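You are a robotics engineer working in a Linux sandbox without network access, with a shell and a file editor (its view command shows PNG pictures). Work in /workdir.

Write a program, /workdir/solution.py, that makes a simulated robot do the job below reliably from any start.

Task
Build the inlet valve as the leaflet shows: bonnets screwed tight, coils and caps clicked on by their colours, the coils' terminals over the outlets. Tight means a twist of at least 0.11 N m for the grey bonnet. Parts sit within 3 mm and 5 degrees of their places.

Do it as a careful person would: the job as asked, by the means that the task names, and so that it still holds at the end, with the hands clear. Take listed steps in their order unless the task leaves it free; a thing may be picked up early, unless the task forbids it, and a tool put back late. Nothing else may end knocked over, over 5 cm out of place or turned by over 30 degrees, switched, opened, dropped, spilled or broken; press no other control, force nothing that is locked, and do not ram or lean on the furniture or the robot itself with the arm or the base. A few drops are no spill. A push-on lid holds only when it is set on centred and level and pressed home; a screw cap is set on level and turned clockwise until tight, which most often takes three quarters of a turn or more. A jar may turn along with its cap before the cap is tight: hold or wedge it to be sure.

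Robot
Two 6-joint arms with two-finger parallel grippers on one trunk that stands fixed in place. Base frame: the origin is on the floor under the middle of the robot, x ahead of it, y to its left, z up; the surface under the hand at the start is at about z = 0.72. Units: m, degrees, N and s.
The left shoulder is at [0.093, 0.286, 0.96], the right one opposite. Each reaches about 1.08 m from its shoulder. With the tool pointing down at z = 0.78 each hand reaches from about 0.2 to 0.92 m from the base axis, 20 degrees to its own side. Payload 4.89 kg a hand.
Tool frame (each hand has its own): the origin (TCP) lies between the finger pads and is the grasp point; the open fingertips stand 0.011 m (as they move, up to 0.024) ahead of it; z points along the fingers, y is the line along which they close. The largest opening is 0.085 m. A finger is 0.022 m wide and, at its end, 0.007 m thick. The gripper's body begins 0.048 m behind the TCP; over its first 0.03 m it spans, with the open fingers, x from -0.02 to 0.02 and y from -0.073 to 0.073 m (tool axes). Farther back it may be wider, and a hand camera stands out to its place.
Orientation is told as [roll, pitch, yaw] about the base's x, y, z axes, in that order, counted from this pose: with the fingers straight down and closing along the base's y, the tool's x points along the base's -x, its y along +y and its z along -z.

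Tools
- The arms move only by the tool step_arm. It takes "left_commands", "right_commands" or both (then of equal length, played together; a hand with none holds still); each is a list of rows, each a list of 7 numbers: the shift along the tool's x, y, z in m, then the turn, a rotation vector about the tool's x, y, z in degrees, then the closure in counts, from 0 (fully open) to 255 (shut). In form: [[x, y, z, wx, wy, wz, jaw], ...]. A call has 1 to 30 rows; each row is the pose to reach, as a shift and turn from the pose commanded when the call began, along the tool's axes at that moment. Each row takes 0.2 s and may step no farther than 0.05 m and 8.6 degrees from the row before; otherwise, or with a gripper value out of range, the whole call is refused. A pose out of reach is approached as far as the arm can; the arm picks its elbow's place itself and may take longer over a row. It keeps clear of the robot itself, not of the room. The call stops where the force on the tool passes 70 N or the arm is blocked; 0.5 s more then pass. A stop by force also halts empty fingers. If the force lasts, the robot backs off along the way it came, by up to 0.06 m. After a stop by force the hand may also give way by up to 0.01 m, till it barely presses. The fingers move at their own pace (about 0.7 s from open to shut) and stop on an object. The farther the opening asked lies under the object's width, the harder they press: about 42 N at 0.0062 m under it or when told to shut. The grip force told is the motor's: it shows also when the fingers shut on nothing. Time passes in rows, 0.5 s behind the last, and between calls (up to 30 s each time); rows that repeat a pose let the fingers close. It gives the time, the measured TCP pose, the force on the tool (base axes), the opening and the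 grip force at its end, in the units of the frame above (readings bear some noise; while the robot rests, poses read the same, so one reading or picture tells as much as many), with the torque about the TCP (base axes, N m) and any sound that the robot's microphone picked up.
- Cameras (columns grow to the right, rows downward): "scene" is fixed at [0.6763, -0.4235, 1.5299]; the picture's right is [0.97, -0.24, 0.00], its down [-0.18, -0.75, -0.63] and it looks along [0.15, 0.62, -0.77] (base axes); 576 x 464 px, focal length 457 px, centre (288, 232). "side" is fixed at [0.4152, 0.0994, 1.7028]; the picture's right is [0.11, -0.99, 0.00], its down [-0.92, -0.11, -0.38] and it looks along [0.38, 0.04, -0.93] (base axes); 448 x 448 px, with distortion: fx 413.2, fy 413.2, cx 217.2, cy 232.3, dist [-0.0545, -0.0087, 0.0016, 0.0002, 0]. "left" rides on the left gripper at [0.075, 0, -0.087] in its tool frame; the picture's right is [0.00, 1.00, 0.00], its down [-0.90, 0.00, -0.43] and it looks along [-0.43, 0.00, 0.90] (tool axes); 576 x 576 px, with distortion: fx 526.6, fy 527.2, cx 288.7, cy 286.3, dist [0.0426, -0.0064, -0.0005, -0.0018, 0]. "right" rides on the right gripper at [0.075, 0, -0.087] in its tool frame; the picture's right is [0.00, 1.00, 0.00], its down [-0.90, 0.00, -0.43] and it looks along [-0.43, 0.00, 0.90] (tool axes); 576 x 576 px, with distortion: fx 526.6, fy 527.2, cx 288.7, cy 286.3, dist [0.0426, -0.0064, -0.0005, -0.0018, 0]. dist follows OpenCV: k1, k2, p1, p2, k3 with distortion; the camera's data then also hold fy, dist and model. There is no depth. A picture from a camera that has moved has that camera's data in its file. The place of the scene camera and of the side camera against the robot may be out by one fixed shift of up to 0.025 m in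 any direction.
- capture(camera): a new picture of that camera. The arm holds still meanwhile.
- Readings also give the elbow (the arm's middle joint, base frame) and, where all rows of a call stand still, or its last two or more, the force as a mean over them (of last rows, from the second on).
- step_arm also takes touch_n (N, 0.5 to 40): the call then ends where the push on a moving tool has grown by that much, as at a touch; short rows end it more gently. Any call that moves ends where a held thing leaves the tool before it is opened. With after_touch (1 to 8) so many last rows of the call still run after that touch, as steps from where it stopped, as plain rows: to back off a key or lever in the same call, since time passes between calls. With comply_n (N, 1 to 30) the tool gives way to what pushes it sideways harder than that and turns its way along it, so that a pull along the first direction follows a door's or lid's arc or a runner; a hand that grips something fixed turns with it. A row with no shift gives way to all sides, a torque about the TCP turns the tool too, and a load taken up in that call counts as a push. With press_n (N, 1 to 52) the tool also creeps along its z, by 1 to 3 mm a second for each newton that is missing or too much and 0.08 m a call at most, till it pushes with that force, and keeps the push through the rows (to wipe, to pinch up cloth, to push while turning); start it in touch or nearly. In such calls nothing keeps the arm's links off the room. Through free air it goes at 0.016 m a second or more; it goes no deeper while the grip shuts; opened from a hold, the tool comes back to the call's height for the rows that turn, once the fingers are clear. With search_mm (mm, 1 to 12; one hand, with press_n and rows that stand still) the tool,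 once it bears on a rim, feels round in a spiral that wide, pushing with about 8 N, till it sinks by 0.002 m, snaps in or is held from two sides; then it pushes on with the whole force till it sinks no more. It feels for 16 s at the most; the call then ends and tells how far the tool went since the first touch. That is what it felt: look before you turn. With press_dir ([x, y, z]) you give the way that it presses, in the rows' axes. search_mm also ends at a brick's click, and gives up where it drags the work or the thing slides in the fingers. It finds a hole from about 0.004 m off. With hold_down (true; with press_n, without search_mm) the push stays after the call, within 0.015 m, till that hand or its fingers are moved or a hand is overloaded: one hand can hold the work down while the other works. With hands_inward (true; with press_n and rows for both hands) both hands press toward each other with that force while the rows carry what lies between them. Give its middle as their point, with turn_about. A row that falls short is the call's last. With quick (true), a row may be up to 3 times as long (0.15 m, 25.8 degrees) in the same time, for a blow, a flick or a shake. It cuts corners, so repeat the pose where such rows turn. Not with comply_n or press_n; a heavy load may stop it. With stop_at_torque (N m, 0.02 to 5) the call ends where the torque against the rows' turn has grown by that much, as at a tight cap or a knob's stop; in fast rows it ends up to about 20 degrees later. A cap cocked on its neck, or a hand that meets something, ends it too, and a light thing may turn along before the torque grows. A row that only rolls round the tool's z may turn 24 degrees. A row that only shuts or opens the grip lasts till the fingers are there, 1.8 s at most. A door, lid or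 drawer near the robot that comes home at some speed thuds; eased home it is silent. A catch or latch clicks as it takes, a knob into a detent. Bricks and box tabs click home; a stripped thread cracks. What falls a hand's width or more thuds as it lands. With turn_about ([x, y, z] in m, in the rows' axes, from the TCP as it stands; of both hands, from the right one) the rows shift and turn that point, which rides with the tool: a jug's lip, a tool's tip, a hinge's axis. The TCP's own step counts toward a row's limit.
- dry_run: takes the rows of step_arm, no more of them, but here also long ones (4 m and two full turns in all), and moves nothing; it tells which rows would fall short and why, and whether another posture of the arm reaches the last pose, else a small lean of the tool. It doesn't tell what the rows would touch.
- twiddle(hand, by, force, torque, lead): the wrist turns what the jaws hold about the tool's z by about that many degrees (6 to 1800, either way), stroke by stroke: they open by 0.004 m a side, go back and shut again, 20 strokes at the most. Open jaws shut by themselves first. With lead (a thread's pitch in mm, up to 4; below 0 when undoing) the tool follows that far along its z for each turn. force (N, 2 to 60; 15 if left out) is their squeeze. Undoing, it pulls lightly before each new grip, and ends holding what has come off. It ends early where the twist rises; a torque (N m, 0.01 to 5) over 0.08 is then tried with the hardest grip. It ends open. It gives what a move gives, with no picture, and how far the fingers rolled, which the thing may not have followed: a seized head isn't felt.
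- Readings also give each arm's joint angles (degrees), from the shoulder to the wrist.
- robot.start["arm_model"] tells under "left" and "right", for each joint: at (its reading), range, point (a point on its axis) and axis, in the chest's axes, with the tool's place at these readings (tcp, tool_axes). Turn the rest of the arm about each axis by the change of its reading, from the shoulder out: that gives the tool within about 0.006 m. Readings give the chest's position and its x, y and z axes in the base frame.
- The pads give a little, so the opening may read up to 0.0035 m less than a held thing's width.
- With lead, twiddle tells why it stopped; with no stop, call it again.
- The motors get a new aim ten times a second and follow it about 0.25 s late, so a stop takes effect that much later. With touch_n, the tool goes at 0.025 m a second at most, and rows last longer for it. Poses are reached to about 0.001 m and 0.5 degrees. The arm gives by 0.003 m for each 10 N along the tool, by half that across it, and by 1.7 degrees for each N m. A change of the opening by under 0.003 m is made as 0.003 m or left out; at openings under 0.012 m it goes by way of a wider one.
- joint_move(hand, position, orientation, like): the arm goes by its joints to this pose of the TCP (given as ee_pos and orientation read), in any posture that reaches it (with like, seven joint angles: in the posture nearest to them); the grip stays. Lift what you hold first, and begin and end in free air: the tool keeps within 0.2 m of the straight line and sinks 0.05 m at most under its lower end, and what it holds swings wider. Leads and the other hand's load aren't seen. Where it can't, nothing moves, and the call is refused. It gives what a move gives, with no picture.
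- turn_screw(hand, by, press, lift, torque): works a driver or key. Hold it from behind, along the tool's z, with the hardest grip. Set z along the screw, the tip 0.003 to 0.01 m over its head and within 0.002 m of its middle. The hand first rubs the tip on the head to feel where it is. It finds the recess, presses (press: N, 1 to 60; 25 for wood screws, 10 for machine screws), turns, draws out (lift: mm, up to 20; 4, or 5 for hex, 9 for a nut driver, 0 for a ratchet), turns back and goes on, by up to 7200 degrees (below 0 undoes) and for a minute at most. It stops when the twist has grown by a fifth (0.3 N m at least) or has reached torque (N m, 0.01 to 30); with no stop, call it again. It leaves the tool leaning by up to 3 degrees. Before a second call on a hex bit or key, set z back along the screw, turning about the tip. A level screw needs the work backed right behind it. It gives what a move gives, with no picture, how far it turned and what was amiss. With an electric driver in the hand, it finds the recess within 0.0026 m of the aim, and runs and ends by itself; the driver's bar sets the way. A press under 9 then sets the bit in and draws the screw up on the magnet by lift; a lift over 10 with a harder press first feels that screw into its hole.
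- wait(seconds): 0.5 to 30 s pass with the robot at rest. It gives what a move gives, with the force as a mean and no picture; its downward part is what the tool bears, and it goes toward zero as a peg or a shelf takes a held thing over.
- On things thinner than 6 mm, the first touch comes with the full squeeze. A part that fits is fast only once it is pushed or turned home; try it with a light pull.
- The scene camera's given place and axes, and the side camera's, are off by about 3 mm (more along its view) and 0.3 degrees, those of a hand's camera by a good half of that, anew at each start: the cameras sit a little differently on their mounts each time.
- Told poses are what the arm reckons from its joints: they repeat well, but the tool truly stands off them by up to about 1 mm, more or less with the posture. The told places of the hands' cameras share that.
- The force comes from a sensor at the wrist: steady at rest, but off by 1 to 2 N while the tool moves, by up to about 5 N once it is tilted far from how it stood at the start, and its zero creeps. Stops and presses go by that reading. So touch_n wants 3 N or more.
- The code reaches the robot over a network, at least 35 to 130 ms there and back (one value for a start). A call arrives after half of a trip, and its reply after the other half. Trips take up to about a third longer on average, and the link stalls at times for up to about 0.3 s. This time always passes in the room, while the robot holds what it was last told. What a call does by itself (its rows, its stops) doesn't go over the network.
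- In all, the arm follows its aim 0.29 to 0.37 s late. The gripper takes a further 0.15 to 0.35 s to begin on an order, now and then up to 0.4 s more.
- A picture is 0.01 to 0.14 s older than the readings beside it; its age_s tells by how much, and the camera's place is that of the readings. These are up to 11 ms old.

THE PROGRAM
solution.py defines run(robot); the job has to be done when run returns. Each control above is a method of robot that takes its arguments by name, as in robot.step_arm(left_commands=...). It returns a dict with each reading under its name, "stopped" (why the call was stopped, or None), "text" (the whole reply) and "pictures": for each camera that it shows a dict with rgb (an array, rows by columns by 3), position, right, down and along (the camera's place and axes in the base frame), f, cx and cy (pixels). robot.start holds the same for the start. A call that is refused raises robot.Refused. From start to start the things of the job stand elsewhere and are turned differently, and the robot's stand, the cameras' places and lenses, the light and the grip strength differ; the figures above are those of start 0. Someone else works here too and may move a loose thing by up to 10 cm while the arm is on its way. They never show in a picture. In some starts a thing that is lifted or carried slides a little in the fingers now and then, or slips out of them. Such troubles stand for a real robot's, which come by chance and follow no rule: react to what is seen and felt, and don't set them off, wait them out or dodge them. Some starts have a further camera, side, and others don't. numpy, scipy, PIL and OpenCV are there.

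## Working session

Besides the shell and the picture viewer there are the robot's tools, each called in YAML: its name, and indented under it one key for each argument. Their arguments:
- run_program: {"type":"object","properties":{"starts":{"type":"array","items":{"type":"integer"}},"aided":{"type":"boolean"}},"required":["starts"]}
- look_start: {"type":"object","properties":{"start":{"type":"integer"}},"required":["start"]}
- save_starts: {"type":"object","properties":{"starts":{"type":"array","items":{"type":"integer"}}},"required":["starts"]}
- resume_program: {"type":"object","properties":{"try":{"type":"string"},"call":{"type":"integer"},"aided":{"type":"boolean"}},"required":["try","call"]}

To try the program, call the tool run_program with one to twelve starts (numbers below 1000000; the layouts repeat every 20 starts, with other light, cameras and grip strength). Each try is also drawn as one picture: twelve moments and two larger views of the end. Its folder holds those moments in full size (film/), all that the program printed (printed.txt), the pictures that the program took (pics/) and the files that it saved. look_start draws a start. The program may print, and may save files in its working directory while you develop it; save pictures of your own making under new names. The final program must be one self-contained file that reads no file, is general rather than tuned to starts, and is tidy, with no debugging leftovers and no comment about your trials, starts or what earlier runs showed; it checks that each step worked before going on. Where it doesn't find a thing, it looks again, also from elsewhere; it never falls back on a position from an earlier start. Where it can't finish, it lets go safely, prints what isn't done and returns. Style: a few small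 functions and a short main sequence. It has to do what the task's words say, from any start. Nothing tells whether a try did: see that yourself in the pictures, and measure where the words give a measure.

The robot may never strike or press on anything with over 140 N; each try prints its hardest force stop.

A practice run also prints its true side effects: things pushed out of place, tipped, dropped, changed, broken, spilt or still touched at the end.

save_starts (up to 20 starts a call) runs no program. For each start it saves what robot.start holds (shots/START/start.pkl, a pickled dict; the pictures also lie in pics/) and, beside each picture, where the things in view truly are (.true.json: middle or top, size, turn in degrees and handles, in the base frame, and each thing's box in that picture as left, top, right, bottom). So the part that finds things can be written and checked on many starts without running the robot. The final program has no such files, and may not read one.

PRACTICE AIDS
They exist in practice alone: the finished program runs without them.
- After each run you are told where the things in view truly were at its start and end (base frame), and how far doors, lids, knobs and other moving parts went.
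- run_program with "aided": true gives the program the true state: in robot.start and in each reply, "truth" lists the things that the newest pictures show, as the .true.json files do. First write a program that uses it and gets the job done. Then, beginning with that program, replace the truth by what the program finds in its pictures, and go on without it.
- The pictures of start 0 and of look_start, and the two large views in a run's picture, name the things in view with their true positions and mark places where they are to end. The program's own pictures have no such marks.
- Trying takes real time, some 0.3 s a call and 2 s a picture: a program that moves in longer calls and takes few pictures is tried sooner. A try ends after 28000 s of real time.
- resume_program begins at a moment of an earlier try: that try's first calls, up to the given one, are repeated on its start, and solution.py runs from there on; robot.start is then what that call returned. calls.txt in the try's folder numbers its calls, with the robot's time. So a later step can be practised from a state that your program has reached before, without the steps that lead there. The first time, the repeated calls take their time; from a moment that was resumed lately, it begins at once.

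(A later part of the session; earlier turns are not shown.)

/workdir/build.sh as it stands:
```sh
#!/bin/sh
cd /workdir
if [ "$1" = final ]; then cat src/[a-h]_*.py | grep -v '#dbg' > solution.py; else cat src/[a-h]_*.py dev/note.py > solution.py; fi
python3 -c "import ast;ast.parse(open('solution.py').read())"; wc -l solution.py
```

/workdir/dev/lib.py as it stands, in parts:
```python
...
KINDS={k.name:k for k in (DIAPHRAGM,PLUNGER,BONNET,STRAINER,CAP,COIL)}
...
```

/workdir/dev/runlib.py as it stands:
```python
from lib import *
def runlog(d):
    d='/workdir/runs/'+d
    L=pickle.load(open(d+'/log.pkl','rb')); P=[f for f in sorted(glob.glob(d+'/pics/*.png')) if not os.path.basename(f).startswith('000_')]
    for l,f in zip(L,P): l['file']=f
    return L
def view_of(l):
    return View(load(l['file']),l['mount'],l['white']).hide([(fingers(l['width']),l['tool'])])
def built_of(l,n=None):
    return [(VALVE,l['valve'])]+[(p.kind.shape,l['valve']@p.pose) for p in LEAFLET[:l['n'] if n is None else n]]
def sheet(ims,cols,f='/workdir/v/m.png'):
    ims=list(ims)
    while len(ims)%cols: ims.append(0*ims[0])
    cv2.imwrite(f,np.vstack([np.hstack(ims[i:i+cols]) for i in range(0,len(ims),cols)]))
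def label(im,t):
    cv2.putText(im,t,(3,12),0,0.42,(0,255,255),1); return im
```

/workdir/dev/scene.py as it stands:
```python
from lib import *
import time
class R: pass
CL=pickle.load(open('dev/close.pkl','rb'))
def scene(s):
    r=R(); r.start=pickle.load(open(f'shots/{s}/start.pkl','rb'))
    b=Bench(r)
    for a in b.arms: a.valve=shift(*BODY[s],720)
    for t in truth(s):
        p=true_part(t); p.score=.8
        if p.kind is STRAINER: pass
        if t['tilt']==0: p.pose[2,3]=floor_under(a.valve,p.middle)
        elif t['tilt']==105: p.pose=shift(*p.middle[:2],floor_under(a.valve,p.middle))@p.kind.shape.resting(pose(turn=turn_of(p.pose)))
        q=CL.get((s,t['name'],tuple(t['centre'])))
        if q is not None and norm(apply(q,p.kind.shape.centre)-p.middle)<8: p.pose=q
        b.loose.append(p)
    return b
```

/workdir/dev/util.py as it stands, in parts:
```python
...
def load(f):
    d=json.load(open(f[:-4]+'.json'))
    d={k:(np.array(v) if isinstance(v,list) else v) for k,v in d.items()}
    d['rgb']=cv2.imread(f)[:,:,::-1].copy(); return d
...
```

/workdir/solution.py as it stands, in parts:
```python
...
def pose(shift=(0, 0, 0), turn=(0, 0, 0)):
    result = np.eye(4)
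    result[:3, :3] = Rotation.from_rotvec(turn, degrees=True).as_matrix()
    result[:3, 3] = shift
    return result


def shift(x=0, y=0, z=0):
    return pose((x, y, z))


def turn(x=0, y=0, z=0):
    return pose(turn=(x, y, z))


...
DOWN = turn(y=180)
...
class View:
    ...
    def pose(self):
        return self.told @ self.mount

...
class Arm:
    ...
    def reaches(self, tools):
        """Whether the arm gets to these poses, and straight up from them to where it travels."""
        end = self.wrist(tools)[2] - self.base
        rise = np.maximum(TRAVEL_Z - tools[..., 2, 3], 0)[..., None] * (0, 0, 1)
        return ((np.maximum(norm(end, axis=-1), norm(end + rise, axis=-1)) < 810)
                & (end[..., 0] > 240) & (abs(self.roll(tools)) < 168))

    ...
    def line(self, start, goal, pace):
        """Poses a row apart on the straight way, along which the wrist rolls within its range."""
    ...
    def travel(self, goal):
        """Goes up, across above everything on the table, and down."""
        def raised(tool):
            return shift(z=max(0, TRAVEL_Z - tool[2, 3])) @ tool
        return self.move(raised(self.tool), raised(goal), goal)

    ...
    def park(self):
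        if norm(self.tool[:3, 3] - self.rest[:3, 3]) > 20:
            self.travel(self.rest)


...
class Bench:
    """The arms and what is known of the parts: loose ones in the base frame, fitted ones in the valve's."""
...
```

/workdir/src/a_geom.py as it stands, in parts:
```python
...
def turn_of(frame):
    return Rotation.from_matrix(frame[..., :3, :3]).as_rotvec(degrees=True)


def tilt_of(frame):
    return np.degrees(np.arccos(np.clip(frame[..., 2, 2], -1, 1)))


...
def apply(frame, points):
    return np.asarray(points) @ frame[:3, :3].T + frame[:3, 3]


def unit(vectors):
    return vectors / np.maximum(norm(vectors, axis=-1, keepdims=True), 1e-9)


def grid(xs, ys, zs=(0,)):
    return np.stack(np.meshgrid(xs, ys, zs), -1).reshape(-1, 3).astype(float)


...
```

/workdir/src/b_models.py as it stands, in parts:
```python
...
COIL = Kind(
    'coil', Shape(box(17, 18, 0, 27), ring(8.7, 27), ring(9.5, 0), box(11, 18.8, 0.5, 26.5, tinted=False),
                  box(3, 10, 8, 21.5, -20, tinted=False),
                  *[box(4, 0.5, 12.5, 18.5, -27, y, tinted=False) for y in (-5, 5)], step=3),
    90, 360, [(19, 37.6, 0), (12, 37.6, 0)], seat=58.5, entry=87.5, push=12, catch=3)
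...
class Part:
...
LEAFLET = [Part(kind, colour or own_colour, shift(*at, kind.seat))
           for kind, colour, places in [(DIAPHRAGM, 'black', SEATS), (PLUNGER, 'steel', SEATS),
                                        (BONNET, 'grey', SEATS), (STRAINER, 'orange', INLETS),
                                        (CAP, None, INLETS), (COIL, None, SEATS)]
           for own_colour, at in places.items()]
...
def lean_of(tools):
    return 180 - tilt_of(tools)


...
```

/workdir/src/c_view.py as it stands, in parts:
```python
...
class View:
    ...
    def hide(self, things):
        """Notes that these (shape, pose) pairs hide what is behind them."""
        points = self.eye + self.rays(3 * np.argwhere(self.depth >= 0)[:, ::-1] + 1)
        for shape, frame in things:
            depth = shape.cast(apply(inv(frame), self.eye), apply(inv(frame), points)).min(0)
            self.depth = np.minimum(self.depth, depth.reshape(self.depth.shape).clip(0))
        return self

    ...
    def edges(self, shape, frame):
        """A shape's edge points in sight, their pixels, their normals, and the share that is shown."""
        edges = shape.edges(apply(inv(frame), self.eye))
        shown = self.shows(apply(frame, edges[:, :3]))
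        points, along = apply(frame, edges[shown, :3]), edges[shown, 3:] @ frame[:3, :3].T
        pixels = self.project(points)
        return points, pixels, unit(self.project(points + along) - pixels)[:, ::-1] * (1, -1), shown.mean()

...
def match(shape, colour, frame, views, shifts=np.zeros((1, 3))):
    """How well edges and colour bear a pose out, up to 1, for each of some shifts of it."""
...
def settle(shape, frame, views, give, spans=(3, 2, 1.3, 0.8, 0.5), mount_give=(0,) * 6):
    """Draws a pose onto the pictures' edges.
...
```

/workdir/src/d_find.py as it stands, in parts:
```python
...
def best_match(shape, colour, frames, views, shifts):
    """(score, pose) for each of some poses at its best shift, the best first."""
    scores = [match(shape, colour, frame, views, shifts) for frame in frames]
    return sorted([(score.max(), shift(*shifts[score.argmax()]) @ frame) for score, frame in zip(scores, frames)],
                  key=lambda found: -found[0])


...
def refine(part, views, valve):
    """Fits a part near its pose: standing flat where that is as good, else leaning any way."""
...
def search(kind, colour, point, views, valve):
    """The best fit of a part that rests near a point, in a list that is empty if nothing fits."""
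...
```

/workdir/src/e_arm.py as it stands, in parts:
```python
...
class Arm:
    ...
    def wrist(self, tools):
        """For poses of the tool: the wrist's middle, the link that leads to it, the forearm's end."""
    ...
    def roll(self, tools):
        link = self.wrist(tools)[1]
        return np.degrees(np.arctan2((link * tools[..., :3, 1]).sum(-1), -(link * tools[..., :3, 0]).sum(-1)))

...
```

View /workdir/v/m.png

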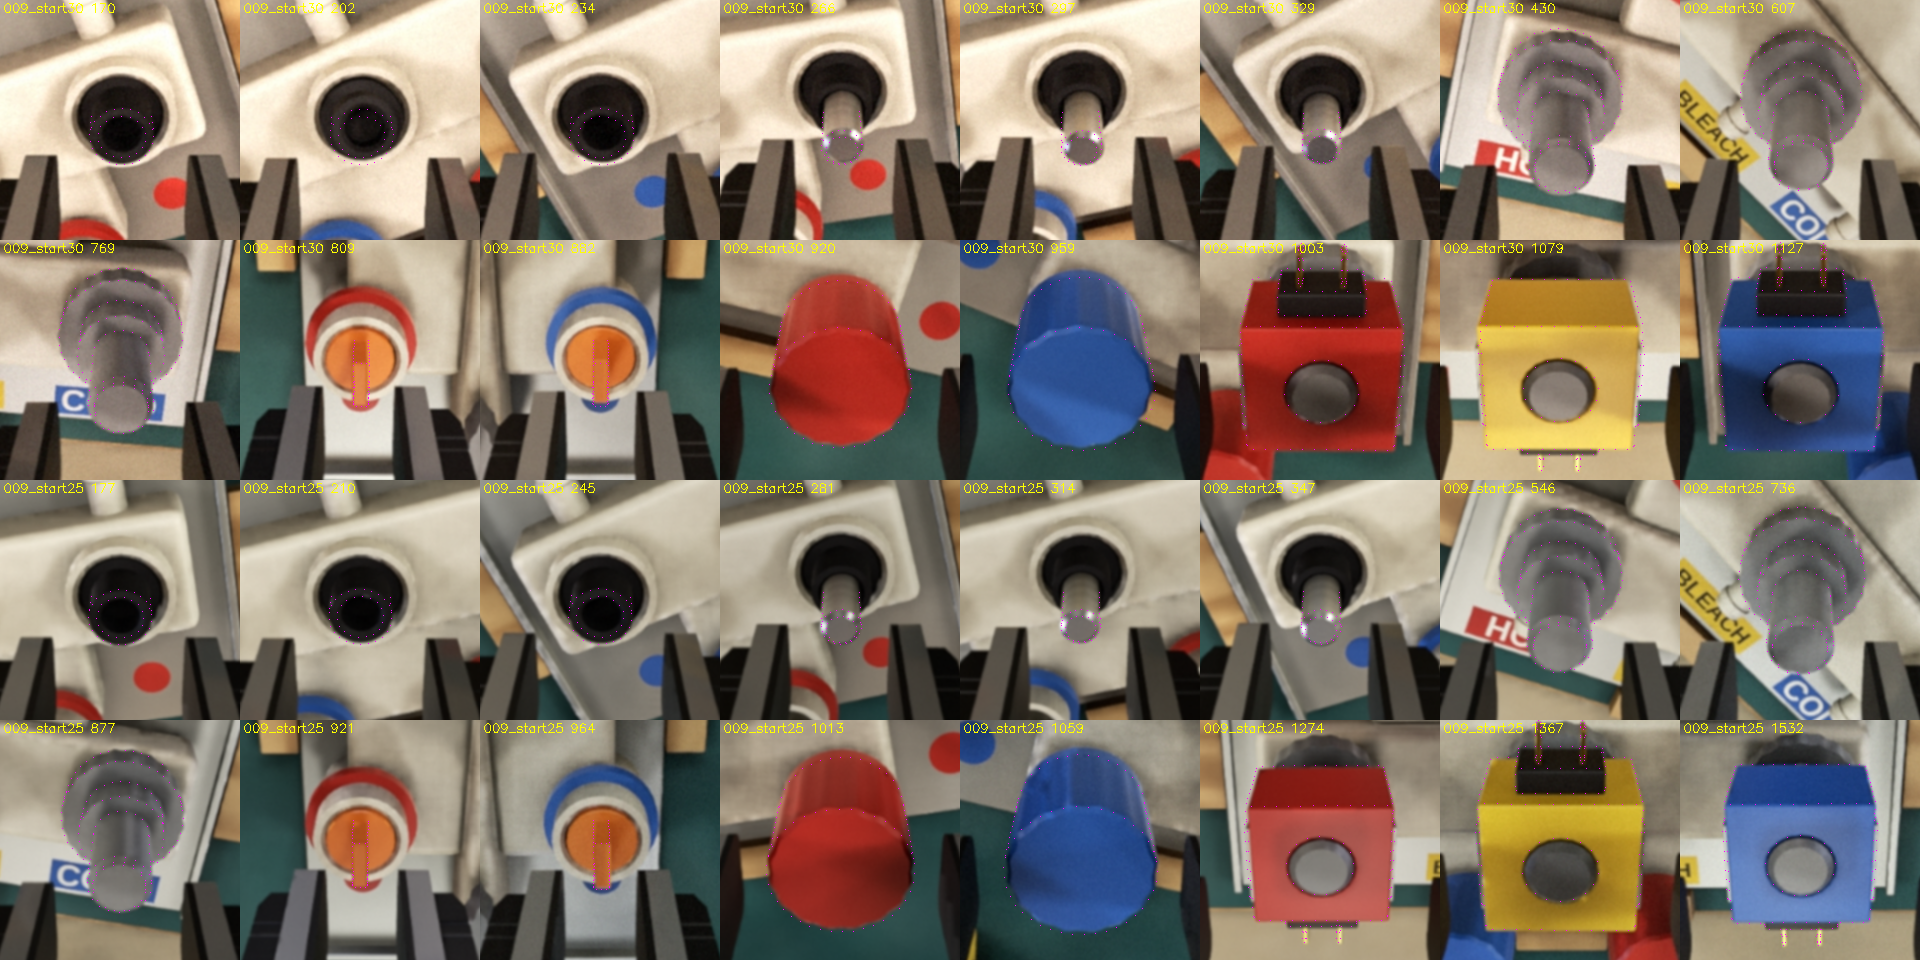

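```bash
cd /workdir && cat > dev/t3.py <<'E'
from runlib import *
from collections import defaultdict
R=defaultdict(list)
for d in sorted(glob.glob('runs/009_*'))[int(sys.argv[1])::2]:
    for l in [l for l in runlog(d[5:]) if l['tag']=='sits']:
        v=view_of(l).hide(built_of(l)); p=LEAFLET[l['n']]
        for neg,p in ((0,p),(1,LEAFLET[min(l['n']+1,15)])):
            if neg and (l['n']==15): continue
            f=l['valve']@p.pose; sh=p.kind.shape
            if v.edges(sh,f)[3]<0.3: continue
            q=refine(Part(p.kind,p.colour,f),[v],l['valve'])
            s=settle(sh,f,[v],(1,1,.3,0,0,0),(2,1.3,.8,.5))
            s2=settle(sh,f,[v],(1,1,2,6,6,0),(3,2,1.3,.8,.5))
            R[p.kind.name,neg].append((int(d[-2:]),l['n'],q.score,match(sh,None,q.pose,[v])[0],norm((q.middle-apply(f,sh.centre))[:2]),(q.middle-apply(f,sh.centre))[2],tilt_of(q.pose),match(sh,p.colour,s,[v])[0],match(sh,None,s,[v])[0],norm(s[:3,3]-f[:3,3]),tilt_of(s2),s2[2,3]-f[2,3]))
pickle.dump(R,open(f'/tmp/sits{sys.argv[1]}.pkl','wb'))
E
export OMP_NUM_THREADS=1 OPENBLAS_NUM_THREADS=1; (python3 dev/t3.py 0 & python3 dev/t3.py 1; wait); python3 - <<'E'
import pickle,numpy as np
np.set_printoptions(precision=2,suppress=True,linewidth=170)
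A,B=[pickle.load(open(f'/tmp/sits{i}.pkl','rb')) for i in (0,1)]
print('refine: score edge dxy dz tilt | settle: score edge d | tilt dz')
for k in sorted(A):
    x=np.array(A[k]+B[k]); print(k,len(x)); print('  min',x.min(0)[2:]); print('  med',np.median(x,0)[2:]); print('  max',x.max(0)[2:])
    if k==('diaphragm',0): print(x[np.argsort(-x[:,6])[:3]])
E
```

```text
refine: score edge dxy dz tilt | settle: score edge d | tilt dz
('bonnet', 0) 32
  min [ 0.34  0.33  0.13 -0.07  0.02  0.34  0.42  0.22  0.06 -0.18]
  med [0.46 0.5  0.58 0.47 0.21 0.45 0.5  0.47 0.22 0.38]
  max [0.56 0.55 4.76 7.18 9.08 0.56 0.55 1.24 0.43 0.9 ]
('bonnet', 1) 18
  min [ -0.01  -0.01   0.86 -27.81   0.    -0.11   0.07   0.16   0.82  -1.2 ]
  med [ 0.21  0.08 11.5   4.93 24.72 -0.01  0.13  0.6   1.62  0.63]
  max [ 0.29  0.12 13.57  9.72 31.13  0.08  0.21  0.92  3.85  1.43]
('cap', 0) 16
  min [ 0.76  0.57  0.18 -2.38  0.67  0.74  0.53  0.25  1.21 -1.67]
  med [ 0.8   0.66  0.41 -1.18  2.17  0.76  0.58  0.46  1.79 -1.21]
  max [ 0.83  0.7   1.45 -0.47  5.96  0.8   0.66  0.74  5.31 -0.65]
('cap', 1) 16
  min [  0.2    0.32   0.18 -30.31   0.    -0.09   0.01   0.06   1.58  -3.04]
  med [  0.47   0.63   0.83 -30.3    0.     0.13   0.17   0.49   3.32  -1.3 ]
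  max [ 0.97  0.96  6.58 -0.15 20.62  0.17  0.32  1.89  7.24  0.08]
('coil', 0) 24
  min [ 0.78  0.71  0.17 -1.76  0.11  0.77  0.7   0.09  0.14 -0.72]
  med [ 0.84  0.76  0.65 -0.38  0.55  0.83  0.74  0.49  0.49 -0.29]
  max [0.88 0.81 1.58 0.24 0.99 0.87 0.79 0.83 1.2  0.13]
('coil', 1) 16
  min [  0.07   0.14   3.55 -10.24   4.36  -0.    -0.02   0.15   0.98  -0.16]
  med [ 0.1   0.18  8.62 -3.15 19.5   0.02  0.03  0.57  3.32  0.38]
  max [ 0.13  0.25 10.73  0.11 26.71  0.03  0.07  0.93  6.57  1.17]
('diaphragm', 0) 36
  min [ 0.67  0.55  0.05 -4.48  0.18  0.5   0.24  0.06  0.38 -1.39]
  med [0.75 0.63 0.64 0.36 1.41 0.74 0.61 0.36 0.91 0.11]
  max [ 0.84  0.76  4.38  9.9  23.5   0.84  0.75  1.24  8.39  0.59]
[[30.    1.    0.75  0.57  3.55  5.76 23.5   0.5   0.24  0.27  0.93 -1.39]
 [34.    0.    0.71  0.56  4.38  9.9  17.03  0.68  0.58  0.17  0.87  0.03]
 [35.    0.    0.74  0.57  2.05  3.07  3.5   0.72  0.58  0.31  1.23  0.17]]
('diaphragm', 1) 21
  min [ 0.16  0.25  4.37 -9.78  4.17  0.03  0.    0.16  0.46 -1.44]
  med [ 0.21  0.34  6.55 -5.67 12.86  0.05  0.04  0.37  1.88 -0.51]
  max [ 0.25  0.42 11.01 -0.4  25.71  0.08  0.09  0.85  3.56  0.94]
('plunger', 0) 35
  min [ 0.16  0.13  0.03 -2.68  0.12  0.17  0.42  0.07  0.1  -0.53]
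  med [0.59 0.56 0.32 0.08 0.63 0.57 0.56 0.35 0.66 0.02]
  max [ 0.67  0.74  4.89  4.53 15.24  0.69  0.75  0.71  2.36  0.62]
('plunger', 1) 17
  min [  0.04   0.     0.   -37.3    0.    -0.15  -0.01   0.11   0.1   -1.09]
  med [ 0.27  0.26  7.38 -3.31 18.06 -0.01  0.01  0.48  3.43  0.26]
  max [ 0.4   0.47 11.82  9.17 33.28  0.12  0.14  1.08  6.34  1.42]
('strainer', 0) 17
  min [ 0.43  0.31  0.13 -2.22  0.3   0.41  0.34  0.11  0.13 -1.17]
  med [ 0.65  0.53  1.49  0.09  4.21  0.58  0.45  0.39  1.77 -0.14]
  max [ 0.76  0.67  4.6   8.95 23.93  0.67  0.57  0.97  4.48  1.61]
('strainer', 1) 9
  min [ 0.05  0.1   0.44 -9.22  2.81 -0.09 -0.18  0.13  1.33 -0.93]
  med [0.18 0.36 0.9  3.56 7.06 0.03 0.06 0.85 4.57 0.01]
  max [ 0.26  0.52  6.28  8.93 21.79  0.05  0.09  1.23 13.4   3.08]
```

```bash
cd /workdir && cat > dev/t4.py <<'E'
from runlib import *
from collections import defaultdict
R=[]
def tr(l,k,f):
    c=apply(f,k.shape.centre-(7*(k is COIL),0,0))
    ts=[t for t in l['truth'] or [] if t['name'].endswith(k.name)]
    if not ts: return None
    t=min(ts,key=lambda t:norm(1000*np.array(t['centre'])-c)); return 1000*np.array(t['centre'])-c,t['tilt']
for d in sorted(glob.glob('runs/009_*'))[int(sys.argv[1])::2]:
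    pre=None
    for l in runlog(d[5:]):
        if l['tag'] not in('pre','hand'): continue
        k=KINDS[l['name'].split()[-1]]; col=l['name'].split()[0]; f=l['pose']; sh=k.shape
        if l['tag']=='pre': pre=tr(l,k,f); continue
        t=tr(l,k,f)
        if t is None or pre is None or (d.endswith('34') and l['t']>800): continue
        v=view_of(l)
        s0=settle(sh,f,[v],(.7,.7,.3,0,0,0),(1.3,.8,.5))
        zs=grid([0],[0],np.arange(-10,2.1,.5))
        _,g=best_match(sh,None,[f],[v],zs)[0]
        s1=settle(sh,g,[v],(.5,.5,1,2,2,0),(2,1.3,.8,.5))
        R.append((k.name,int(d[-2:]),l['t'],lean_of(l['tool']),*(t[0]-pre[0]),t[1]-tilt_of(f),match(sh,None,s0,[v])[0],match(sh,None,s1,[v])[0],*(apply(s1,sh.centre)-apply(f,sh.centre)),norm(turn_of(inv(f)@s1))))
pickle.dump(R,open(f'/tmp/hand{sys.argv[1]}.pkl','wb'))
E
export OMP_NUM_THREADS=1 OPENBLAS_NUM_THREADS=1; (python3 dev/t4.py 0 & python3 dev/t4.py 1; wait); python3 - <<'E'
import pickle,numpy as np
np.set_printoptions(precision=2,suppress=True,linewidth=170)
R=sum([pickle.load(open(f'/tmp/hand{i}.pkl','rb')) for i in (0,1)],[])
print('start t lean | true slide xyz, dtilt | edge0 edge1 | est xyz, turn')
for k in sorted({r[0] for r in R}):
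    x=np.array([r[1:] for r in R if r[0]==k]); print(k,len(x)); print('  min',x.min(0)[3:]); print('  med',np.median(x,0)[3:]); print('  max',x.max(0)[3:])
    for r in x:
        if np.linalg.norm(r[3:6])>2 or abs(r[6])>3 or np.linalg.norm(r[9:12])>2.2: print('     ',r)
E
```

```text
start t lean | true slide xyz, dtilt | edge0 edge1 | est xyz, turn
bonnet 62
  min [-1.25 -2.2  -2.03 -0.42  0.06  0.42 -0.49 -0.53 -1.65  0.11]
  med [ 0.12 -0.08  0.01 -0.1   0.51  0.53  0.08 -0.01 -0.28  0.43]
  max [1.36 1.08 1.65 1.79 0.62 0.62 0.67 0.54 1.67 2.13]
      [ 26.   379.1   49.9   -0.73  -2.2   -0.68   0.9    0.45   0.53   0.33  -0.51  -0.45   1.  ]
      [ 26.   527.2   60.     1.01  -1.53  -2.03  -0.2    0.06   0.42   0.52   0.15  -1.65   0.44]
cap 18
  min [-0.48 -0.96 -1.56 -0.32  0.36  0.49 -0.12 -0.3  -2.05  0.04]
  med [ 0.65 -0.29 -0.31 -0.2   0.53  0.56  0.42 -0.04 -0.58  0.32]
  max [1.15 0.23 1.02 0.9  0.65 0.66 0.68 0.47 0.09 0.98]
coil 31
  min [-1.08 -1.21 -2.34 -0.41  0.26  0.61 -0.72 -0.61 -3.07  0.12]
  med [ 0.04 -0.18  0.28 -0.1   0.71  0.76  0.37 -0.13 -1.19  0.43]
  max [1.26 0.88 1.03 1.74 0.78 0.82 0.81 0.42 0.07 1.57]
      [  25.   1315.7    30.      1.08   -0.95   -2.34    1.74    0.26    0.73    0.58   -0.24   -3.07    0.94]
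      [  30.   1061.7     0.41    0.06   -0.27   -2.2     0.59    0.41    0.68   -0.44   -0.14   -2.83    0.34]
diaphragm 39
  min [-0.92 -1.15 -0.93 -1.8   0.15  0.21 -0.3  -0.34 -0.54  0.18]
  med [ 0.18 -0.24  0.21 -0.14  0.27  0.31 -0.15 -0.05  1.45  0.71]
  max [1.7  0.77 0.9  1.7  0.46 0.52 0.16 0.27 2.35 2.05]
      [ 22.   201.8    0.41   0.95  -0.09   0.2    0.59   0.28   0.34  -0.04  -0.     2.3    1.01]
      [ 25.   235.7    0.28   1.7    0.01   0.89  -0.28   0.15   0.37   0.16   0.12   2.35   0.97]
      [ 38.   163.8    0.1    0.46  -0.39   0.3   -0.1    0.28   0.38  -0.15  -0.08   2.34   0.23]
      [ 34.   237.7    0.22   0.05  -0.57   0.79  -0.22   0.27   0.31   0.04   0.03   2.3    0.27]
plunger 41
  min [-0.87 -1.44 -1.68 -0.45  0.32  0.32 -0.53 -0.56 -1.6   0.07]
  med [ 0.11 -0.19 -0.13 -0.14  0.54  0.56 -0.02 -0.05 -0.32  0.51]
  max [1.4  0.74 0.83 3.   0.74 0.74 0.25 0.2  1.32 1.92]
strainer 21
  min [-2.01 -0.96 -3.84 -0.36  0.17  0.22 -0.49 -0.38 -1.36  0.66]
  med [ 0.26 -0.1   0.22 -0.1   0.63  0.68 -0.01 -0.01  0.06  1.34]
  max [0.77 1.12 1.14 4.88 0.71 0.76 0.58 0.19 1.74 1.96]
      [ 38.   846.    45.1    0.26  -0.02  -0.62   4.88   0.4    0.4    0.31  -0.38  -0.08   0.78]
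      [ 30.   838.7   45.2   -2.01  -0.44  -3.84   0.79   0.17   0.22  -0.07  -0.26   1.14   1.96]
```

```bash
cd /workdir && cat > dev/x_dry.py <<'E'


def run(robot):
    import pickle
    bench = Bench(robot); out = []
    rng = np.random.default_rng(int(1e4*abs(robot.start['left_ee_pos'][0])))
    for arm in bench.arms: arm.park()
    for arm in bench.arms:
        arm.travel(shift(650, 200*arm.sign, 900) @ DOWN)
        n = 0
        while n < 350:
            a = rng.uniform(0, 2*np.pi); lean = rng.uniform(30, 70)
            T = pose((rng.uniform(450, 1000), arm.sign*rng.uniform(-300, 550), rng.uniform(740, 900)), lean*np.array([np.cos(a), np.sin(a), 0])) @ turn(z=rng.uniform(0, 360)) @ DOWN
            if not arm.reaches(T): continue
            n += 1
            tools = arm.line(arm.tool, T, 45)[::-1][::3][::-1]
            steps = inv(arm.tool) @ np.array(tools)
            rows = [[*map(float, s[:3, 3] / 1000), *map(float, turn_of(s)), 0] for s in steps]
            try:
                r = robot.dry_run(**{f'{arm.side}_commands': rows})
                out.append((arm.side, tools, {k: v for k, v in r.items() if k != 'pictures'}))
            except robot.Refused as e:
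                print(e)
        arm.park()
    pickle.dump(out, open('dry.pkl', 'wb'))
    print(out[0][2])
E
./build.sh && cat dev/x_dry.py >> solution.py
```

```text
1095 solution.py
```

run_program:
  starts: [0,1,2]
  aided: true

```text
start 0: the program ran to its end; ended at 84 s after 706 calls; force stops 0; side effects: none; picture: runs/010_start0/film.png
truly, at the start (base frame, m): black diaphragm middle [0.687, 0.236, 0.729], turned -155.0 degrees; steel plunger middle [0.554, 0.187, 0.735], turned 11.0 degrees; black diaphragm middle [0.69, 0.328, 0.729], turned 68.0 degrees; steel plunger middle [0.766, 0.419, 0.743], turned 2.0 degrees; black diaphragm middle [0.591, 0.361, 0.729], turned 114.0 degrees; steel plunger middle [0.746, 0.322, 0.743], turned 75.0 degrees; orange inlet strainer middle [0.739, -0.192, 0.741], turned 63.0 degrees; orange inlet strainer middle [0.669, -0.01, 0.733], turned 146.0 degrees; grey bonnet middle [0.925, 0.225, 0.742], turned -40.0 degrees; red coil middle [0.891, -0.182, 0.741], turned -90.0 degrees; grey bonnet middle [0.888, 0.312, 0.754], turned -90.0 degrees; yellow coil middle [0.946, -0.046, 0.741], turned -166.0 degrees; grey bonnet middle [0.838, 0.515, 0.734], turned -140.0 degrees; blue coil middle [0.891, -0.112, 0.741], turned -90.0 degrees; red inlet cap middle [0.735, -0.144, 0.742], turned 70.0 degrees; blue inlet cap middle [0.781, -0.037, 0.742], turned -80.0 degrees
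truly, at the end (base frame, m): black diaphragm middle [0.687, 0.236, 0.729], turned -155.0 degrees; steel plunger middle [0.554, 0.187, 0.735], turned 11.0 degrees; black diaphragm middle [0.69, 0.328, 0.729], turned 68.0 degrees; steel plunger middle [0.766, 0.419, 0.743], turned 2.0 degrees; black diaphragm middle [0.591, 0.361, 0.729], turned 114.0 degrees; steel plunger middle [0.746, 0.322, 0.743], turned 75.0 degrees; orange inlet strainer middle [0.739, -0.192, 0.741], turned 63.0 degrees; orange inlet strainer middle [0.669, -0.01, 0.733], turned 146.0 degrees; grey bonnet middle [0.925, 0.225, 0.742], turned -40.0 degrees; red coil middle [0.891, -0.182, 0.741], turned -90.0 degrees; grey bonnet middle [0.888, 0.312, 0.754], turned -90.0 degrees; yellow coil middle [0.946, -0.046, 0.741], turned -166.0 degrees; grey bonnet middle [0.838, 0.515, 0.734], turned -140.0 degrees; blue coil middle [0.891, -0.112, 0.741], turned -90.0 degrees; red inlet cap middle [0.735, -0.144, 0.742], turned 70.0 degrees; blue inlet cap middle [0.781, -0.037, 0.742], turned -80.0 degrees
{'stopped': None, 'text': 'every row is in reach', 'every row is in reach': '', 'truth': [{'name': 'black diaphragm', 'centre': [0.687, 0.236, 0.729], 'size': [0.024, 0.024, 0.019], 'yaw': -155.0, 'tilt': 0, 'foot_top_z': [0.72, 0.739]}, {'name': 'steel plunger', 'centre': [0.554, 0.187, 0.735], 'size': [0.01, 0.01, 0.03], 'yaw': 11.0, 'tilt': 0, 'foot_top_z': [0.72, 0.75]}, {'name': 'black diaphragm', 'centre': [0.69, 0.328, 0.729], 'size': [0.024, 0.024, 0.019], 'yaw': 68.0, 'tilt': 0, 'foot_top_z': [0.72, 0.739]}, {'name': 'steel plunger', 'centre': [0.766, 0.419, 0.743], 'size': [0.01, 0.01, 0.03], 'yaw': 2.0, 'tilt': 0, 'foot_top_z': [0.728, 0.758]}, {'name': 'black diaphragm', 'centre': [0.591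, 0.361, 0.729], 'size': [0.024, 0.024, 0.019], 'yaw': 114.0, 'tilt': 0, 'foot_top_z': [0.72, 0.739]}, {'name': 'steel plunger', 'centre': [0.746, 0.322, 0.743], 'size': [0.01, 0.01, 0.03], 'yaw': 75.0, 'tilt': 0, 'foot_top_z': [0.728, 0.758]}, {'name': 'orange inlet strainer', 'centre': [0.739, -0.192, 0.741], 'size': [0.019, 0.019, 0.027], 'yaw': 63.0, 'tilt': 0, 'foot_top_z': [0.728, 0.755]}, {'name': 'orange inlet strainer', 'centre': [0.669, -0.01, 0.733], 'size': [0.019, 0.019, 0.027], 'yaw': 146.0, 'tilt': 0, 'foot_top_z': [0.72, 0.747]}, {'name': 'grey bonnet', 'centre': [0.925, 0.225, 0.742], 'size': [0.039, 0.037, 0.052], 'yaw': -40.0, 'tilt': 105, 'foot_top_z': [0.718, 0.767]}, {'name': 'red coil', 'centre': [0.891, -0.182, 0.741], 'size': [0.038, 0.048, 0.027], 'yaw': -90.0, 'tilt': 0, 'foot_top_z': [0.728, 0.755]}, {'name': 'grey bonnet', 'centre': [0.888, 0.312, 0.754], 'size': [0.039, 0.037, 0.052], 'yaw': -90.0, 'tilt': 0, 'foot_top_z': [0.728, 0.78]}, {'name': 'yellow coil', 'centre': [0.946, -0.046, 0.741], 'size': [0.038, 0.048, 0.027], 'yaw': -166.0, 'tilt': 0, 'foot_top_z': [0.728, 0.755]}, {'name': 'grey bonnet', 'centre': [0.838, 0.515, 0.734], 'size': [0.039, 0.037, 0.052], 'yaw': -140.0, 'tilt': 105, 'foot_top_z': [0.71, 0.759]}, {'name': 'blue coil', 'centre': [0.891, -0.112, 0.741], 'size': [0.038, 0.048, 0.027], 'yaw': -90.0, 'tilt': 0, 'foot_top_z': [0.728, 0.755]}, {'name': 'red inlet cap', 'centre': [0.735, -0.144, 0.742], 'size': [0.034, 0.034, 0.028], 'yaw': 70.0, 'tilt': 0, 'foot_top_z': [0.728, 0.755]}, {'name': 'blue inlet cap', 'centre': [0.781, -0.037, 0.742], 'size': [0.034, 0.034, 0.028], 'yaw': -80.0, 'tilt': 0, 'foot_top_z': [0.728, 0.755]}]}

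start 1: the program ran to its end; ended at 57 s after 706 calls; force stops 0; side effects: none; picture: runs/010_start1/film.png
truly, at the start (base frame, m): black diaphragm middle [0.722, 0.028, 0.737], turned -166.0 degrees; steel plunger middle [0.526, -0.008, 0.735], turned -130.0 degrees; black diaphragm middle [0.632, 0.098, 0.729], turned 102.0 degrees; steel plunger middle [0.863, 0.222, 0.743], turned 142.0 degrees; black diaphragm middle [0.553, 0.228, 0.729], turned -97.0 degrees; steel plunger middle [0.79, 0.094, 0.743], turned -118.0 degrees; orange inlet strainer middle [0.709, -0.391, 0.741], turned 55.0 degrees; orange inlet strainer middle [0.614, -0.174, 0.733], turned 137.0 degrees; grey bonnet middle [0.881, -0.072, 0.742], turned -76.0 degrees; red coil middle [0.858, -0.412, 0.741], turned -147.0 degrees; grey bonnet middle [0.838, 0.112, 0.754], turned -90.0 degrees; yellow coil middle [0.841, -0.242, 0.741], turned -90.0 degrees; grey bonnet middle [0.801, 0.193, 0.742], turned -143.0 degrees; blue coil middle [0.841, -0.312, 0.741], turned -90.0 degrees; red inlet cap middle [0.512, -0.317, 0.734], turned -1.0 degrees; blue inlet cap middle [0.625, -0.283, 0.734], turned 49.0 degrees
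truly, at the end (base frame, m): black diaphragm middle [0.722, 0.028, 0.737], turned -166.0 degrees; steel plunger middle [0.526, -0.008, 0.735], turned -130.0 degrees; black diaphragm middle [0.632, 0.098, 0.729], turned 102.0 degrees; steel plunger middle [0.863, 0.222, 0.743], turned 142.0 degrees; black diaphragm middle [0.553, 0.228, 0.729], turned -97.0 degrees; steel plunger middle [0.79, 0.094, 0.743], turned -118.0 degrees; orange inlet strainer middle [0.709, -0.391, 0.741], turned 55.0 degrees; orange inlet strainer middle [0.614, -0.174, 0.733], turned 137.0 degrees; grey bonnet middle [0.881, -0.072, 0.742], turned -76.0 degrees; red coil middle [0.858, -0.412, 0.741], turned -147.0 degrees; grey bonnet middle [0.838, 0.112, 0.754], turned -90.0 degrees; yellow coil middle [0.841, -0.242, 0.741], turned -90.0 degrees; grey bonnet middle [0.801, 0.193, 0.742], turned -143.0 degrees; blue coil middle [0.841, -0.312, 0.741], turned -90.0 degrees; red inlet cap middle [0.512, -0.317, 0.734], turned -1.0 degrees; blue inlet cap middle [0.625, -0.283, 0.734], turned 49.0 degrees
{'stopped': None, 'text': 'every row is in reach', 'every row is in reach': '', 'truth': [{'name': 'black diaphragm', 'centre': [0.722, 0.028, 0.737], 'size': [0.024, 0.024, 0.019], 'yaw': -166.0, 'tilt': 0, 'foot_top_z': [0.728, 0.747]}, {'name': 'steel plunger', 'centre': [0.526, -0.008, 0.735], 'size': [0.01, 0.01, 0.03], 'yaw': -130.0, 'tilt': 0, 'foot_top_z': [0.72, 0.75]}, {'name': 'black diaphragm', 'centre': [0.632, 0.098, 0.729], 'size': [0.024, 0.024, 0.019], 'yaw': 102.0, 'tilt': 0, 'foot_top_z': [0.72, 0.739]}, {'name': 'steel plunger', 'centre': [0.863, 0.222, 0.743], 'size': [0.01, 0.01, 0.03], 'yaw': 142.0, 'tilt': 0, 'foot_top_z': [0.728, 0.758]}, {'name': 'black diaphragm',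 'centre': [0.553, 0.228, 0.729], 'size': [0.024, 0.024, 0.019], 'yaw': -97.0, 'tilt': 0, 'foot_top_z': [0.72, 0.739]}, {'name': 'steel plunger', 'centre': [0.79, 0.094, 0.743], 'size': [0.01, 0.01, 0.03], 'yaw': -118.0, 'tilt': 0, 'foot_top_z': [0.728, 0.758]}, {'name': 'orange inlet strainer', 'centre': [0.709, -0.391, 0.741], 'size': [0.019, 0.019, 0.027], 'yaw': 55.0, 'tilt': 0, 'foot_top_z': [0.728, 0.755]}, {'name': 'orange inlet strainer', 'centre': [0.614, -0.174, 0.733], 'size': [0.019, 0.019, 0.027], 'yaw': 137.0, 'tilt': 0, 'foot_top_z': [0.72, 0.747]}, {'name': 'grey bonnet', 'centre': [0.881, -0.072, 0.742], 'size': [0.039, 0.037, 0.052], 'yaw': -76.0, 'tilt': 105, 'foot_top_z': [0.718, 0.767]}, {'name': 'red coil', 'centre': [0.858, -0.412, 0.741], 'size': [0.038, 0.048, 0.027], 'yaw': -147.0, 'tilt': 0, 'foot_top_z': [0.728, 0.755]}, {'name': 'grey bonnet', 'centre': [0.838, 0.112, 0.754], 'size': [0.039, 0.037, 0.052], 'yaw': -90.0, 'tilt': 0, 'foot_top_z': [0.728, 0.78]}, {'name': 'yellow coil', 'centre': [0.841, -0.242, 0.741], 'size': [0.038, 0.048, 0.027], 'yaw': -90.0, 'tilt': 0, 'foot_top_z': [0.728, 0.755]}, {'name': 'grey bonnet', 'centre': [0.801, 0.193, 0.742], 'size': [0.039, 0.037, 0.052], 'yaw': -143.0, 'tilt': 105, 'foot_top_z': [0.718, 0.767]}, {'name': 'blue coil', 'centre': [0.841, -0.312, 0.741], 'size': [0.038, 0.048, 0.027], 'yaw': -90.0, 'tilt': 0, 'foot_top_z': [0.728, 0.755]}, {'name': 'red inlet cap', 'centre': [0.512, -0.317, 0.734], 'size': [0.034, 0.034, 0.028], 'yaw': -1.0, 'tilt': 0, 'foot_top_z': [0.72, 0.747]}, {'name': 'blue inlet cap', 'centre': [0.625, -0.283, 0.734], 'size': [0.034, 0.034, 0.028], 'yaw': 49.0, 'tilt': 0, 'foot_top_z': [0.72, 0.747]}]}

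start 2: the program ran to its end; ended at 96 s after 706 calls; force stops 0; side effects: none; picture: runs/010_start2/film.png
truly, at the start (base frame, m): black diaphragm middle [0.703, 0.163, 0.73], turned -90.0 degrees; steel plunger middle [0.705, 0.03, 0.735], turned 60.0 degrees; black diaphragm middle [0.821, 0.28, 0.737], turned -81.0 degrees; steel plunger middle [0.777, 0.369, 0.735], turned -155.0 degrees; black diaphragm middle [0.784, 0.232, 0.737], turned -84.0 degrees; steel plunger middle [0.847, 0.365, 0.735], turned -43.0 degrees; orange inlet strainer middle [0.67, -0.055, 0.733], turned 64.0 degrees; orange inlet strainer middle [0.801, -0.278, 0.741], turned -164.0 degrees; grey bonnet middle [0.942, 0.077, 0.742], turned -40.0 degrees; red coil middle [0.891, -0.282, 0.741], turned -90.0 degrees; grey bonnet middle [0.888, 0.212, 0.754], turned -90.0 degrees; yellow coil middle [0.949, -0.12, 0.741], turned 140.0 degrees; grey bonnet middle [0.916, 0.287, 0.742], turned 149.0 degrees; blue coil middle [0.891, -0.212, 0.741], turned -90.0 degrees; red inlet cap middle [0.806, -0.217, 0.742], turned 154.0 degrees; blue inlet cap middle [0.696, -0.194, 0.736], turned 91.0 degrees
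truly, at the end (base frame, m): black diaphragm middle [0.703, 0.163, 0.73], turned -90.0 degrees; steel plunger middle [0.705, 0.03, 0.735], turned 60.0 degrees; black diaphragm middle [0.821, 0.28, 0.737], turned -81.0 degrees; steel plunger middle [0.777, 0.369, 0.735], turned -155.0 degrees; black diaphragm middle [0.784, 0.232, 0.737], turned -84.0 degrees; steel plunger middle [0.847, 0.365, 0.735], turned -43.0 degrees; orange inlet strainer middle [0.67, -0.055, 0.733], turned 64.0 degrees; orange inlet strainer middle [0.801, -0.278, 0.741], turned -164.0 degrees; grey bonnet middle [0.942, 0.077, 0.742], turned -40.0 degrees; red coil middle [0.891, -0.282, 0.741], turned -90.0 degrees; grey bonnet middle [0.888, 0.212, 0.754], turned -90.0 degrees; yellow coil middle [0.949, -0.12, 0.741], turned 140.0 degrees; grey bonnet middle [0.916, 0.287, 0.742], turned 149.0 degrees; blue coil middle [0.891, -0.212, 0.741], turned -90.0 degrees; red inlet cap middle [0.806, -0.217, 0.742], turned 154.0 degrees; blue inlet cap middle [0.696, -0.194, 0.736], turned 91.0 degrees
.029 m and 6.0 degrees; no clear posture reaches the last pose from here; it does with the tool turned by [-8.0, 1.0, -12.0] degrees about the base axes)", 'truth': [{'name': 'black diaphragm', 'centre': [0.703, 0.163, 0.73], 'size': [0.024, 0.024, 0.019], 'yaw': -90.0, 'tilt': 105, 'foot_top_z': [0.716, 0.744]}, {'name': 'steel plunger', 'centre': [0.705, 0.03, 0.735], 'size': [0.01, 0.01, 0.03], 'yaw': 60.0, 'tilt': 0, 'foot_top_z': [0.72, 0.75]}, {'name': 'black diaphragm', 'centre': [0.821, 0.28, 0.737], 'size': [0.024, 0.024, 0.019], 'yaw': -81.0, 'tilt': 0, 'foot_top_z': [0.728, 0.747]}, {'name': 'steel plunger', 'centre': [0.777, 0.369, 0.735], 'size': [0.01, 0.01, 0.03], 'yaw': -155.0, 'tilt':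 0, 'foot_top_z': [0.72, 0.75]}, {'name': 'black diaphragm', 'centre': [0.784, 0.232, 0.737], 'size': [0.024, 0.024, 0.019], 'yaw': -84.0, 'tilt': 0, 'foot_top_z': [0.728, 0.747]}, {'name': 'steel plunger', 'centre': [0.847, 0.365, 0.735], 'size': [0.01, 0.01, 0.03], 'yaw': -43.0, 'tilt': 0, 'foot_top_z': [0.72, 0.75]}, {'name': 'orange inlet strainer', 'centre': [0.67, -0.055, 0.733], 'size': [0.019, 0.019, 0.027], 'yaw': 64.0, 'tilt': 0, 'foot_top_z': [0.72, 0.747]}, {'name': 'orange inlet strainer', 'centre': [0.801, -0.278, 0.741], 'size': [0.019, 0.019, 0.027], 'yaw': -164.0, 'tilt': 0, 'foot_top_z': [0.728, 0.755]}, {'name': 'grey bonnet', 'centre': [0.942, 0.077, 0.742], 'size': [0.039, 0.037, 0.052], 'yaw': -40.0, 'tilt': 105, 'foot_top_z': [0.718, 0.767]}, {'name': 'red coil', 'centre': [0.891, -0.282, 0.741], 'size': [0.038, 0.048, 0.027], 'yaw': -90.0, 'tilt': 0, 'foot_top_z': [0.728, 0.755]}, {'name': 'grey bonnet', 'centre': [0.888, 0.212, 0.754], 'size': [0.039, 0.037, 0.052], 'yaw': -90.0, 'tilt': 0, 'foot_top_z': [0.728, 0.78]}, {'name': 'yellow coil', 'centre': [0.949, -0.12, 0.741], 'size': [0.038, 0.048, 0.027], 'yaw': 140.0, 'tilt': 0, 'foot_top_z': [0.728, 0.755]}, {'name': 'grey bonnet', 'centre': [0.916, 0.287, 0.742], 'size': [0.039, 0.037, 0.052], 'yaw': 149.0, 'tilt': 105, 'foot_top_z': [0.718, 0.767]}, {'name': 'blue coil', 'centre': [0.891, -0.212, 0.741], 'size': [0.038, 0.048, 0.027], 'yaw': -90.0, 'tilt': 0, 'foot_top_z': [0.728, 0.755]}, {'name': 'red inlet cap', 'centre': [0.806, -0.217, 0.742], 'size': [0.034, 0.034, 0.028], 'yaw': 154.0, 'tilt': 0, 'foot_top_z': [0.728, 0.755]}, {'name': 'blue inlet cap', 'centre': [0.696, -0.194, 0.736], 'size': [0.034, 0.034, 0.028], 'yaw': 91.0, 'tilt': 90, 'foot_top_z': [0.717, 0.756]}]}
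```

```bash
cd /workdir && cat > dev/t5.py <<'E'
from scene import *
import re,collections
C=collections.Counter(); X=[]
for s in (0,1,2):
    b=scene(s)
    for side,tools,r in pickle.load(open(f'runs/010_start{s}/dry.pkl','rb')):
        arm=b.arms[side=='right']; T=tools[-1]; m,k,e=arm.wrist(T); across=unit(e-(m-100*k))
        t=r['text']; why=re.search(r'\(row \d+: ([^;]*)',t); why=why.group(1) if why else 'ok'
        why=re.sub(r'[\d.]+ ','',why) if 'joint' not in why else why
        C[why]+=1
        X.append((why,side,T[:3,2]@across,arm.roll(T),*(e-arm.base)*(1,arm.sign,1),k[2],lean_of(T),len(tools),t[:150]))
print(C)
pickle.dump(X,open('/tmp/X.pkl','wb'))
for w in C:
    x=np.array([r[2:9] for r in X if r[0]==w]); print(w,len(x)); print(x.min(0)); print(x.max(0)); print([r[9:] for r in X if r[0]==w][:2])
for lo in np.arange(-1,1,.1):
    print(round(lo,1),collections.Counter(r[0][:30] for r in X if lo<=r[2]<lo+.1))
E
OMP_NUM_THREADS=1 python3 dev/t5.py
```

```text
Counter({'ok': 2002, 'joint 6 at its end (1 is at the shoulder)': 58, "the arm would meet the robot's body": 36, 'joint 3 at its end (1 is at the shoulder)': 4})
ok 2002
[  -0.94 -167.85  241.3  -631.02 -216.15   -0.93   30.  ]
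[  0.93 167.96 802.11 400.52 197.12   0.93  70.  ]
[(6, 'every row is in reach'), (4, 'every row is in reach')]
the arm would meet the robot's body 36
[   0.83 -128.68  295.64 -616.66 -155.13   -0.68   56.52]
[  0.94 160.72 793.15  28.53  62.71   0.7   69.89]
[(8, "left hand would fall short: row 8 (row 8: the arm would meet the robot's body; short by 0.014 m and 11.0 degrees; no clear posture reaches the last po"), (9, "left hand would fall short: row 8, 9 (row 8: the arm would meet the robot's body; short by 0.003 m and 4.0 degrees; no clear posture reaches the last ")]
joint 3 at its end (1 is at the shoulder) 4
[  -0.92 -162.29  628.55 -419.61 -107.31   -0.44   45.86]
[ -0.16 161.81 732.2  279.59  18.97   0.71  67.45]
[(9, 'left hand would fall short: row 9 (row 9: joint 3 at its end (1 is at the shoulder); short by 0.043 m and 226.0 degrees; another posture of the arm re'), (9, 'right hand would fall short: row 9 (row 9: joint 3 at its end (1 is at the shoulder); short by 0.021 m and 161.0 degrees; another posture of the arm r')]
joint 6 at its end (1 is at the shoulder) 58
[  -0.89 -167.67  244.13 -641.07 -169.16   -0.91   30.53]
[  0.85 164.06 736.97 363.41 173.48   0.93  69.58]
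[(9, 'left hand would fall short: row 9 (row 9: joint 6 at its end (1 is at the shoulder); short by 0.004 m and 26.0 degrees; another posture of the arm rea'), (8, 'left hand would fall short: row 8 (row 8: joint 6 at its end (1 is at the shoulder); short by 0.004 m and 21.0 degrees; another posture of the arm rea')]
-1.0 Counter({'ok': 20, 'joint 3 at its end (1 is at th': 1})
-0.9 Counter({'ok': 91, 'joint 6 at its end (1 is at th': 5, 'joint 3 at its end (1 is at th': 1})
-0.8 Counter({'ok': 112, 'joint 3 at its end (1 is at th': 1, 'joint 6 at its end (1 is at th': 1})
-0.7 Counter({'ok': 150, 'joint 6 at its end (1 is at th': 4})
-0.6 Counter({'ok': 170, 'joint 6 at its end (1 is at th': 6})
-0.5 Counter({'ok': 125, 'joint 6 at its end (1 is at th': 4})
-0.4 Counter({'ok': 113, 'joint 6 at its end (1 is at th': 4})
-0.3 Counter({'ok': 81})
-0.2 Counter({'ok': 75, 'joint 6 at its end (1 is at th': 2, 'joint 3 at its end (1 is at th': 1})
-0.1 Counter({'ok': 54, 'joint 6 at its end (1 is at th': 4})
-0.0 Counter({'ok': 65})
0.1 Counter({'ok': 75, 'joint 6 at its end (1 is at th': 1})
0.2 Counter({'ok': 87, 'joint 6 at its end (1 is at th': 1})
0.3 Counter({'ok': 112, 'joint 6 at its end (1 is at th': 4})
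0.4 Counter({'ok': 133, 'joint 6 at its end (1 is at th': 5})
0.5 Counter({'ok': 165, 'joint 6 at its end (1 is at th': 5})
0.6 Counter({'ok': 151, 'joint 6 at its end (1 is at th': 5})
0.7 Counter({'ok': 133, 'joint 6 at its end (1 is at th': 3})
0.8 Counter({'ok': 73, "the arm would meet the robot's": 26, 'joint 6 at its end (1 is at th': 4})
0.9 Counter({'ok': 17, "the arm would meet the robot's": 10})
```

```bash
cd /workdir && cat > dev/t6.py <<'E'
from scene import *
o=[]
for s in (0,1,2):
    for side,tools,r in pickle.load(open(f'runs/010_start{s}/dry.pkl','rb')):
        if 'joint' in r['text']: o.append(norm(turn_of(inv(DOWN)@np.array(tools)),axis=1).max())
print(np.sort(o).round())
E
OMP_NUM_THREADS=1 python3 dev/t6.py; for k in strainer cap coil plunger diaphragm bonnet; do echo $k; cat runs/009_start{22,24,25,26,28,30,32,35,36,38,39}/notes.txt | awk -v k=$k '/^[a-z]+ [a-z]+ [0-9]/{c=$2} c==k && /press \{\}/{gsub(/[][]/," "); printf "%s ", $5}'; echo; done; cat runs/009_*/notes.txt | grep -A1 snap | grep press | awk '{print $2}' | sort | uniq -c
```

```text
[170. 170. 171. 171. 171. 171. 171. 172. 172. 172. 172. 172. 172. 172. 172. 172. 172. 173. 173. 173. 173. 173. 174. 174. 174. 174. 174. 174. 174. 175. 175. 175. 175.
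 175. 175. 176. 176. 176. 176. 176. 176. 176. 176. 176. 177. 177. 177. 178. 178. 178. 178. 178. 179. 179. 179. 179. 179. 179. 179. 179. 179. 179.]
strainer
-0.2 -0.2 -0.2 -0.7 -0.2 -0.7 -0.1 -0.3 -0.7 0.1 -0.3 -0.1 -0.3 0. 0. -0.6 
cap
-0.03 -0.33 1.17 0.57 1.17 1.77 1.27 0.37 0.37 -0.73 0.37 1.17 0.57 0.37 0.27 -0.43 
coil
1.73 2.13 2.13 1.43 1.33 1.23 2.33 2.23 1.83 2.33 1.53 12.03 3.63 4.13 1.73 1.23 2.13 1.23 1.83 2.13 1.73 2.43 1.93 2.03 
plunger
-2.6 -1.6 -2.1 -1.2 -1.5 -1.6 -1. -2. -1.5 -1.4 -2.1 -2.4 -2.6 -1.3 -0.8 -1.9 -2.8 -1.7 -1.2 -1.8 -1.8 -1. -1.6 -1.7 -2. -2. -1.7 -1.7 -1.6 -1.4 -1.8 -1. 
diaphragm
-0.1 -1.7 1. 0.4 0.2 1.2 0.4 0.9 0.5 -0.3 0.3 -0.2 0.5 1.1 2.5 0.3 2. 0.3 -0. 0.6 0.4 -0.4 0.3 0.4 0.5 0.8 0.6 0.1 0. 0. 0.1 0.9 0.3 
bonnet
6.1 6.6 7.1 6.6 6.7 6.5 7. 6.1 7.1 6.6 6.8 6.9 6.8 6.7 6. 6.5 6.8 6.4 6.5 5.8 7. 6. 6.5 6.7 6. 5.2 6.1 6.7 6.4 
     12 20
     17 28
     10 36
      1 44
```

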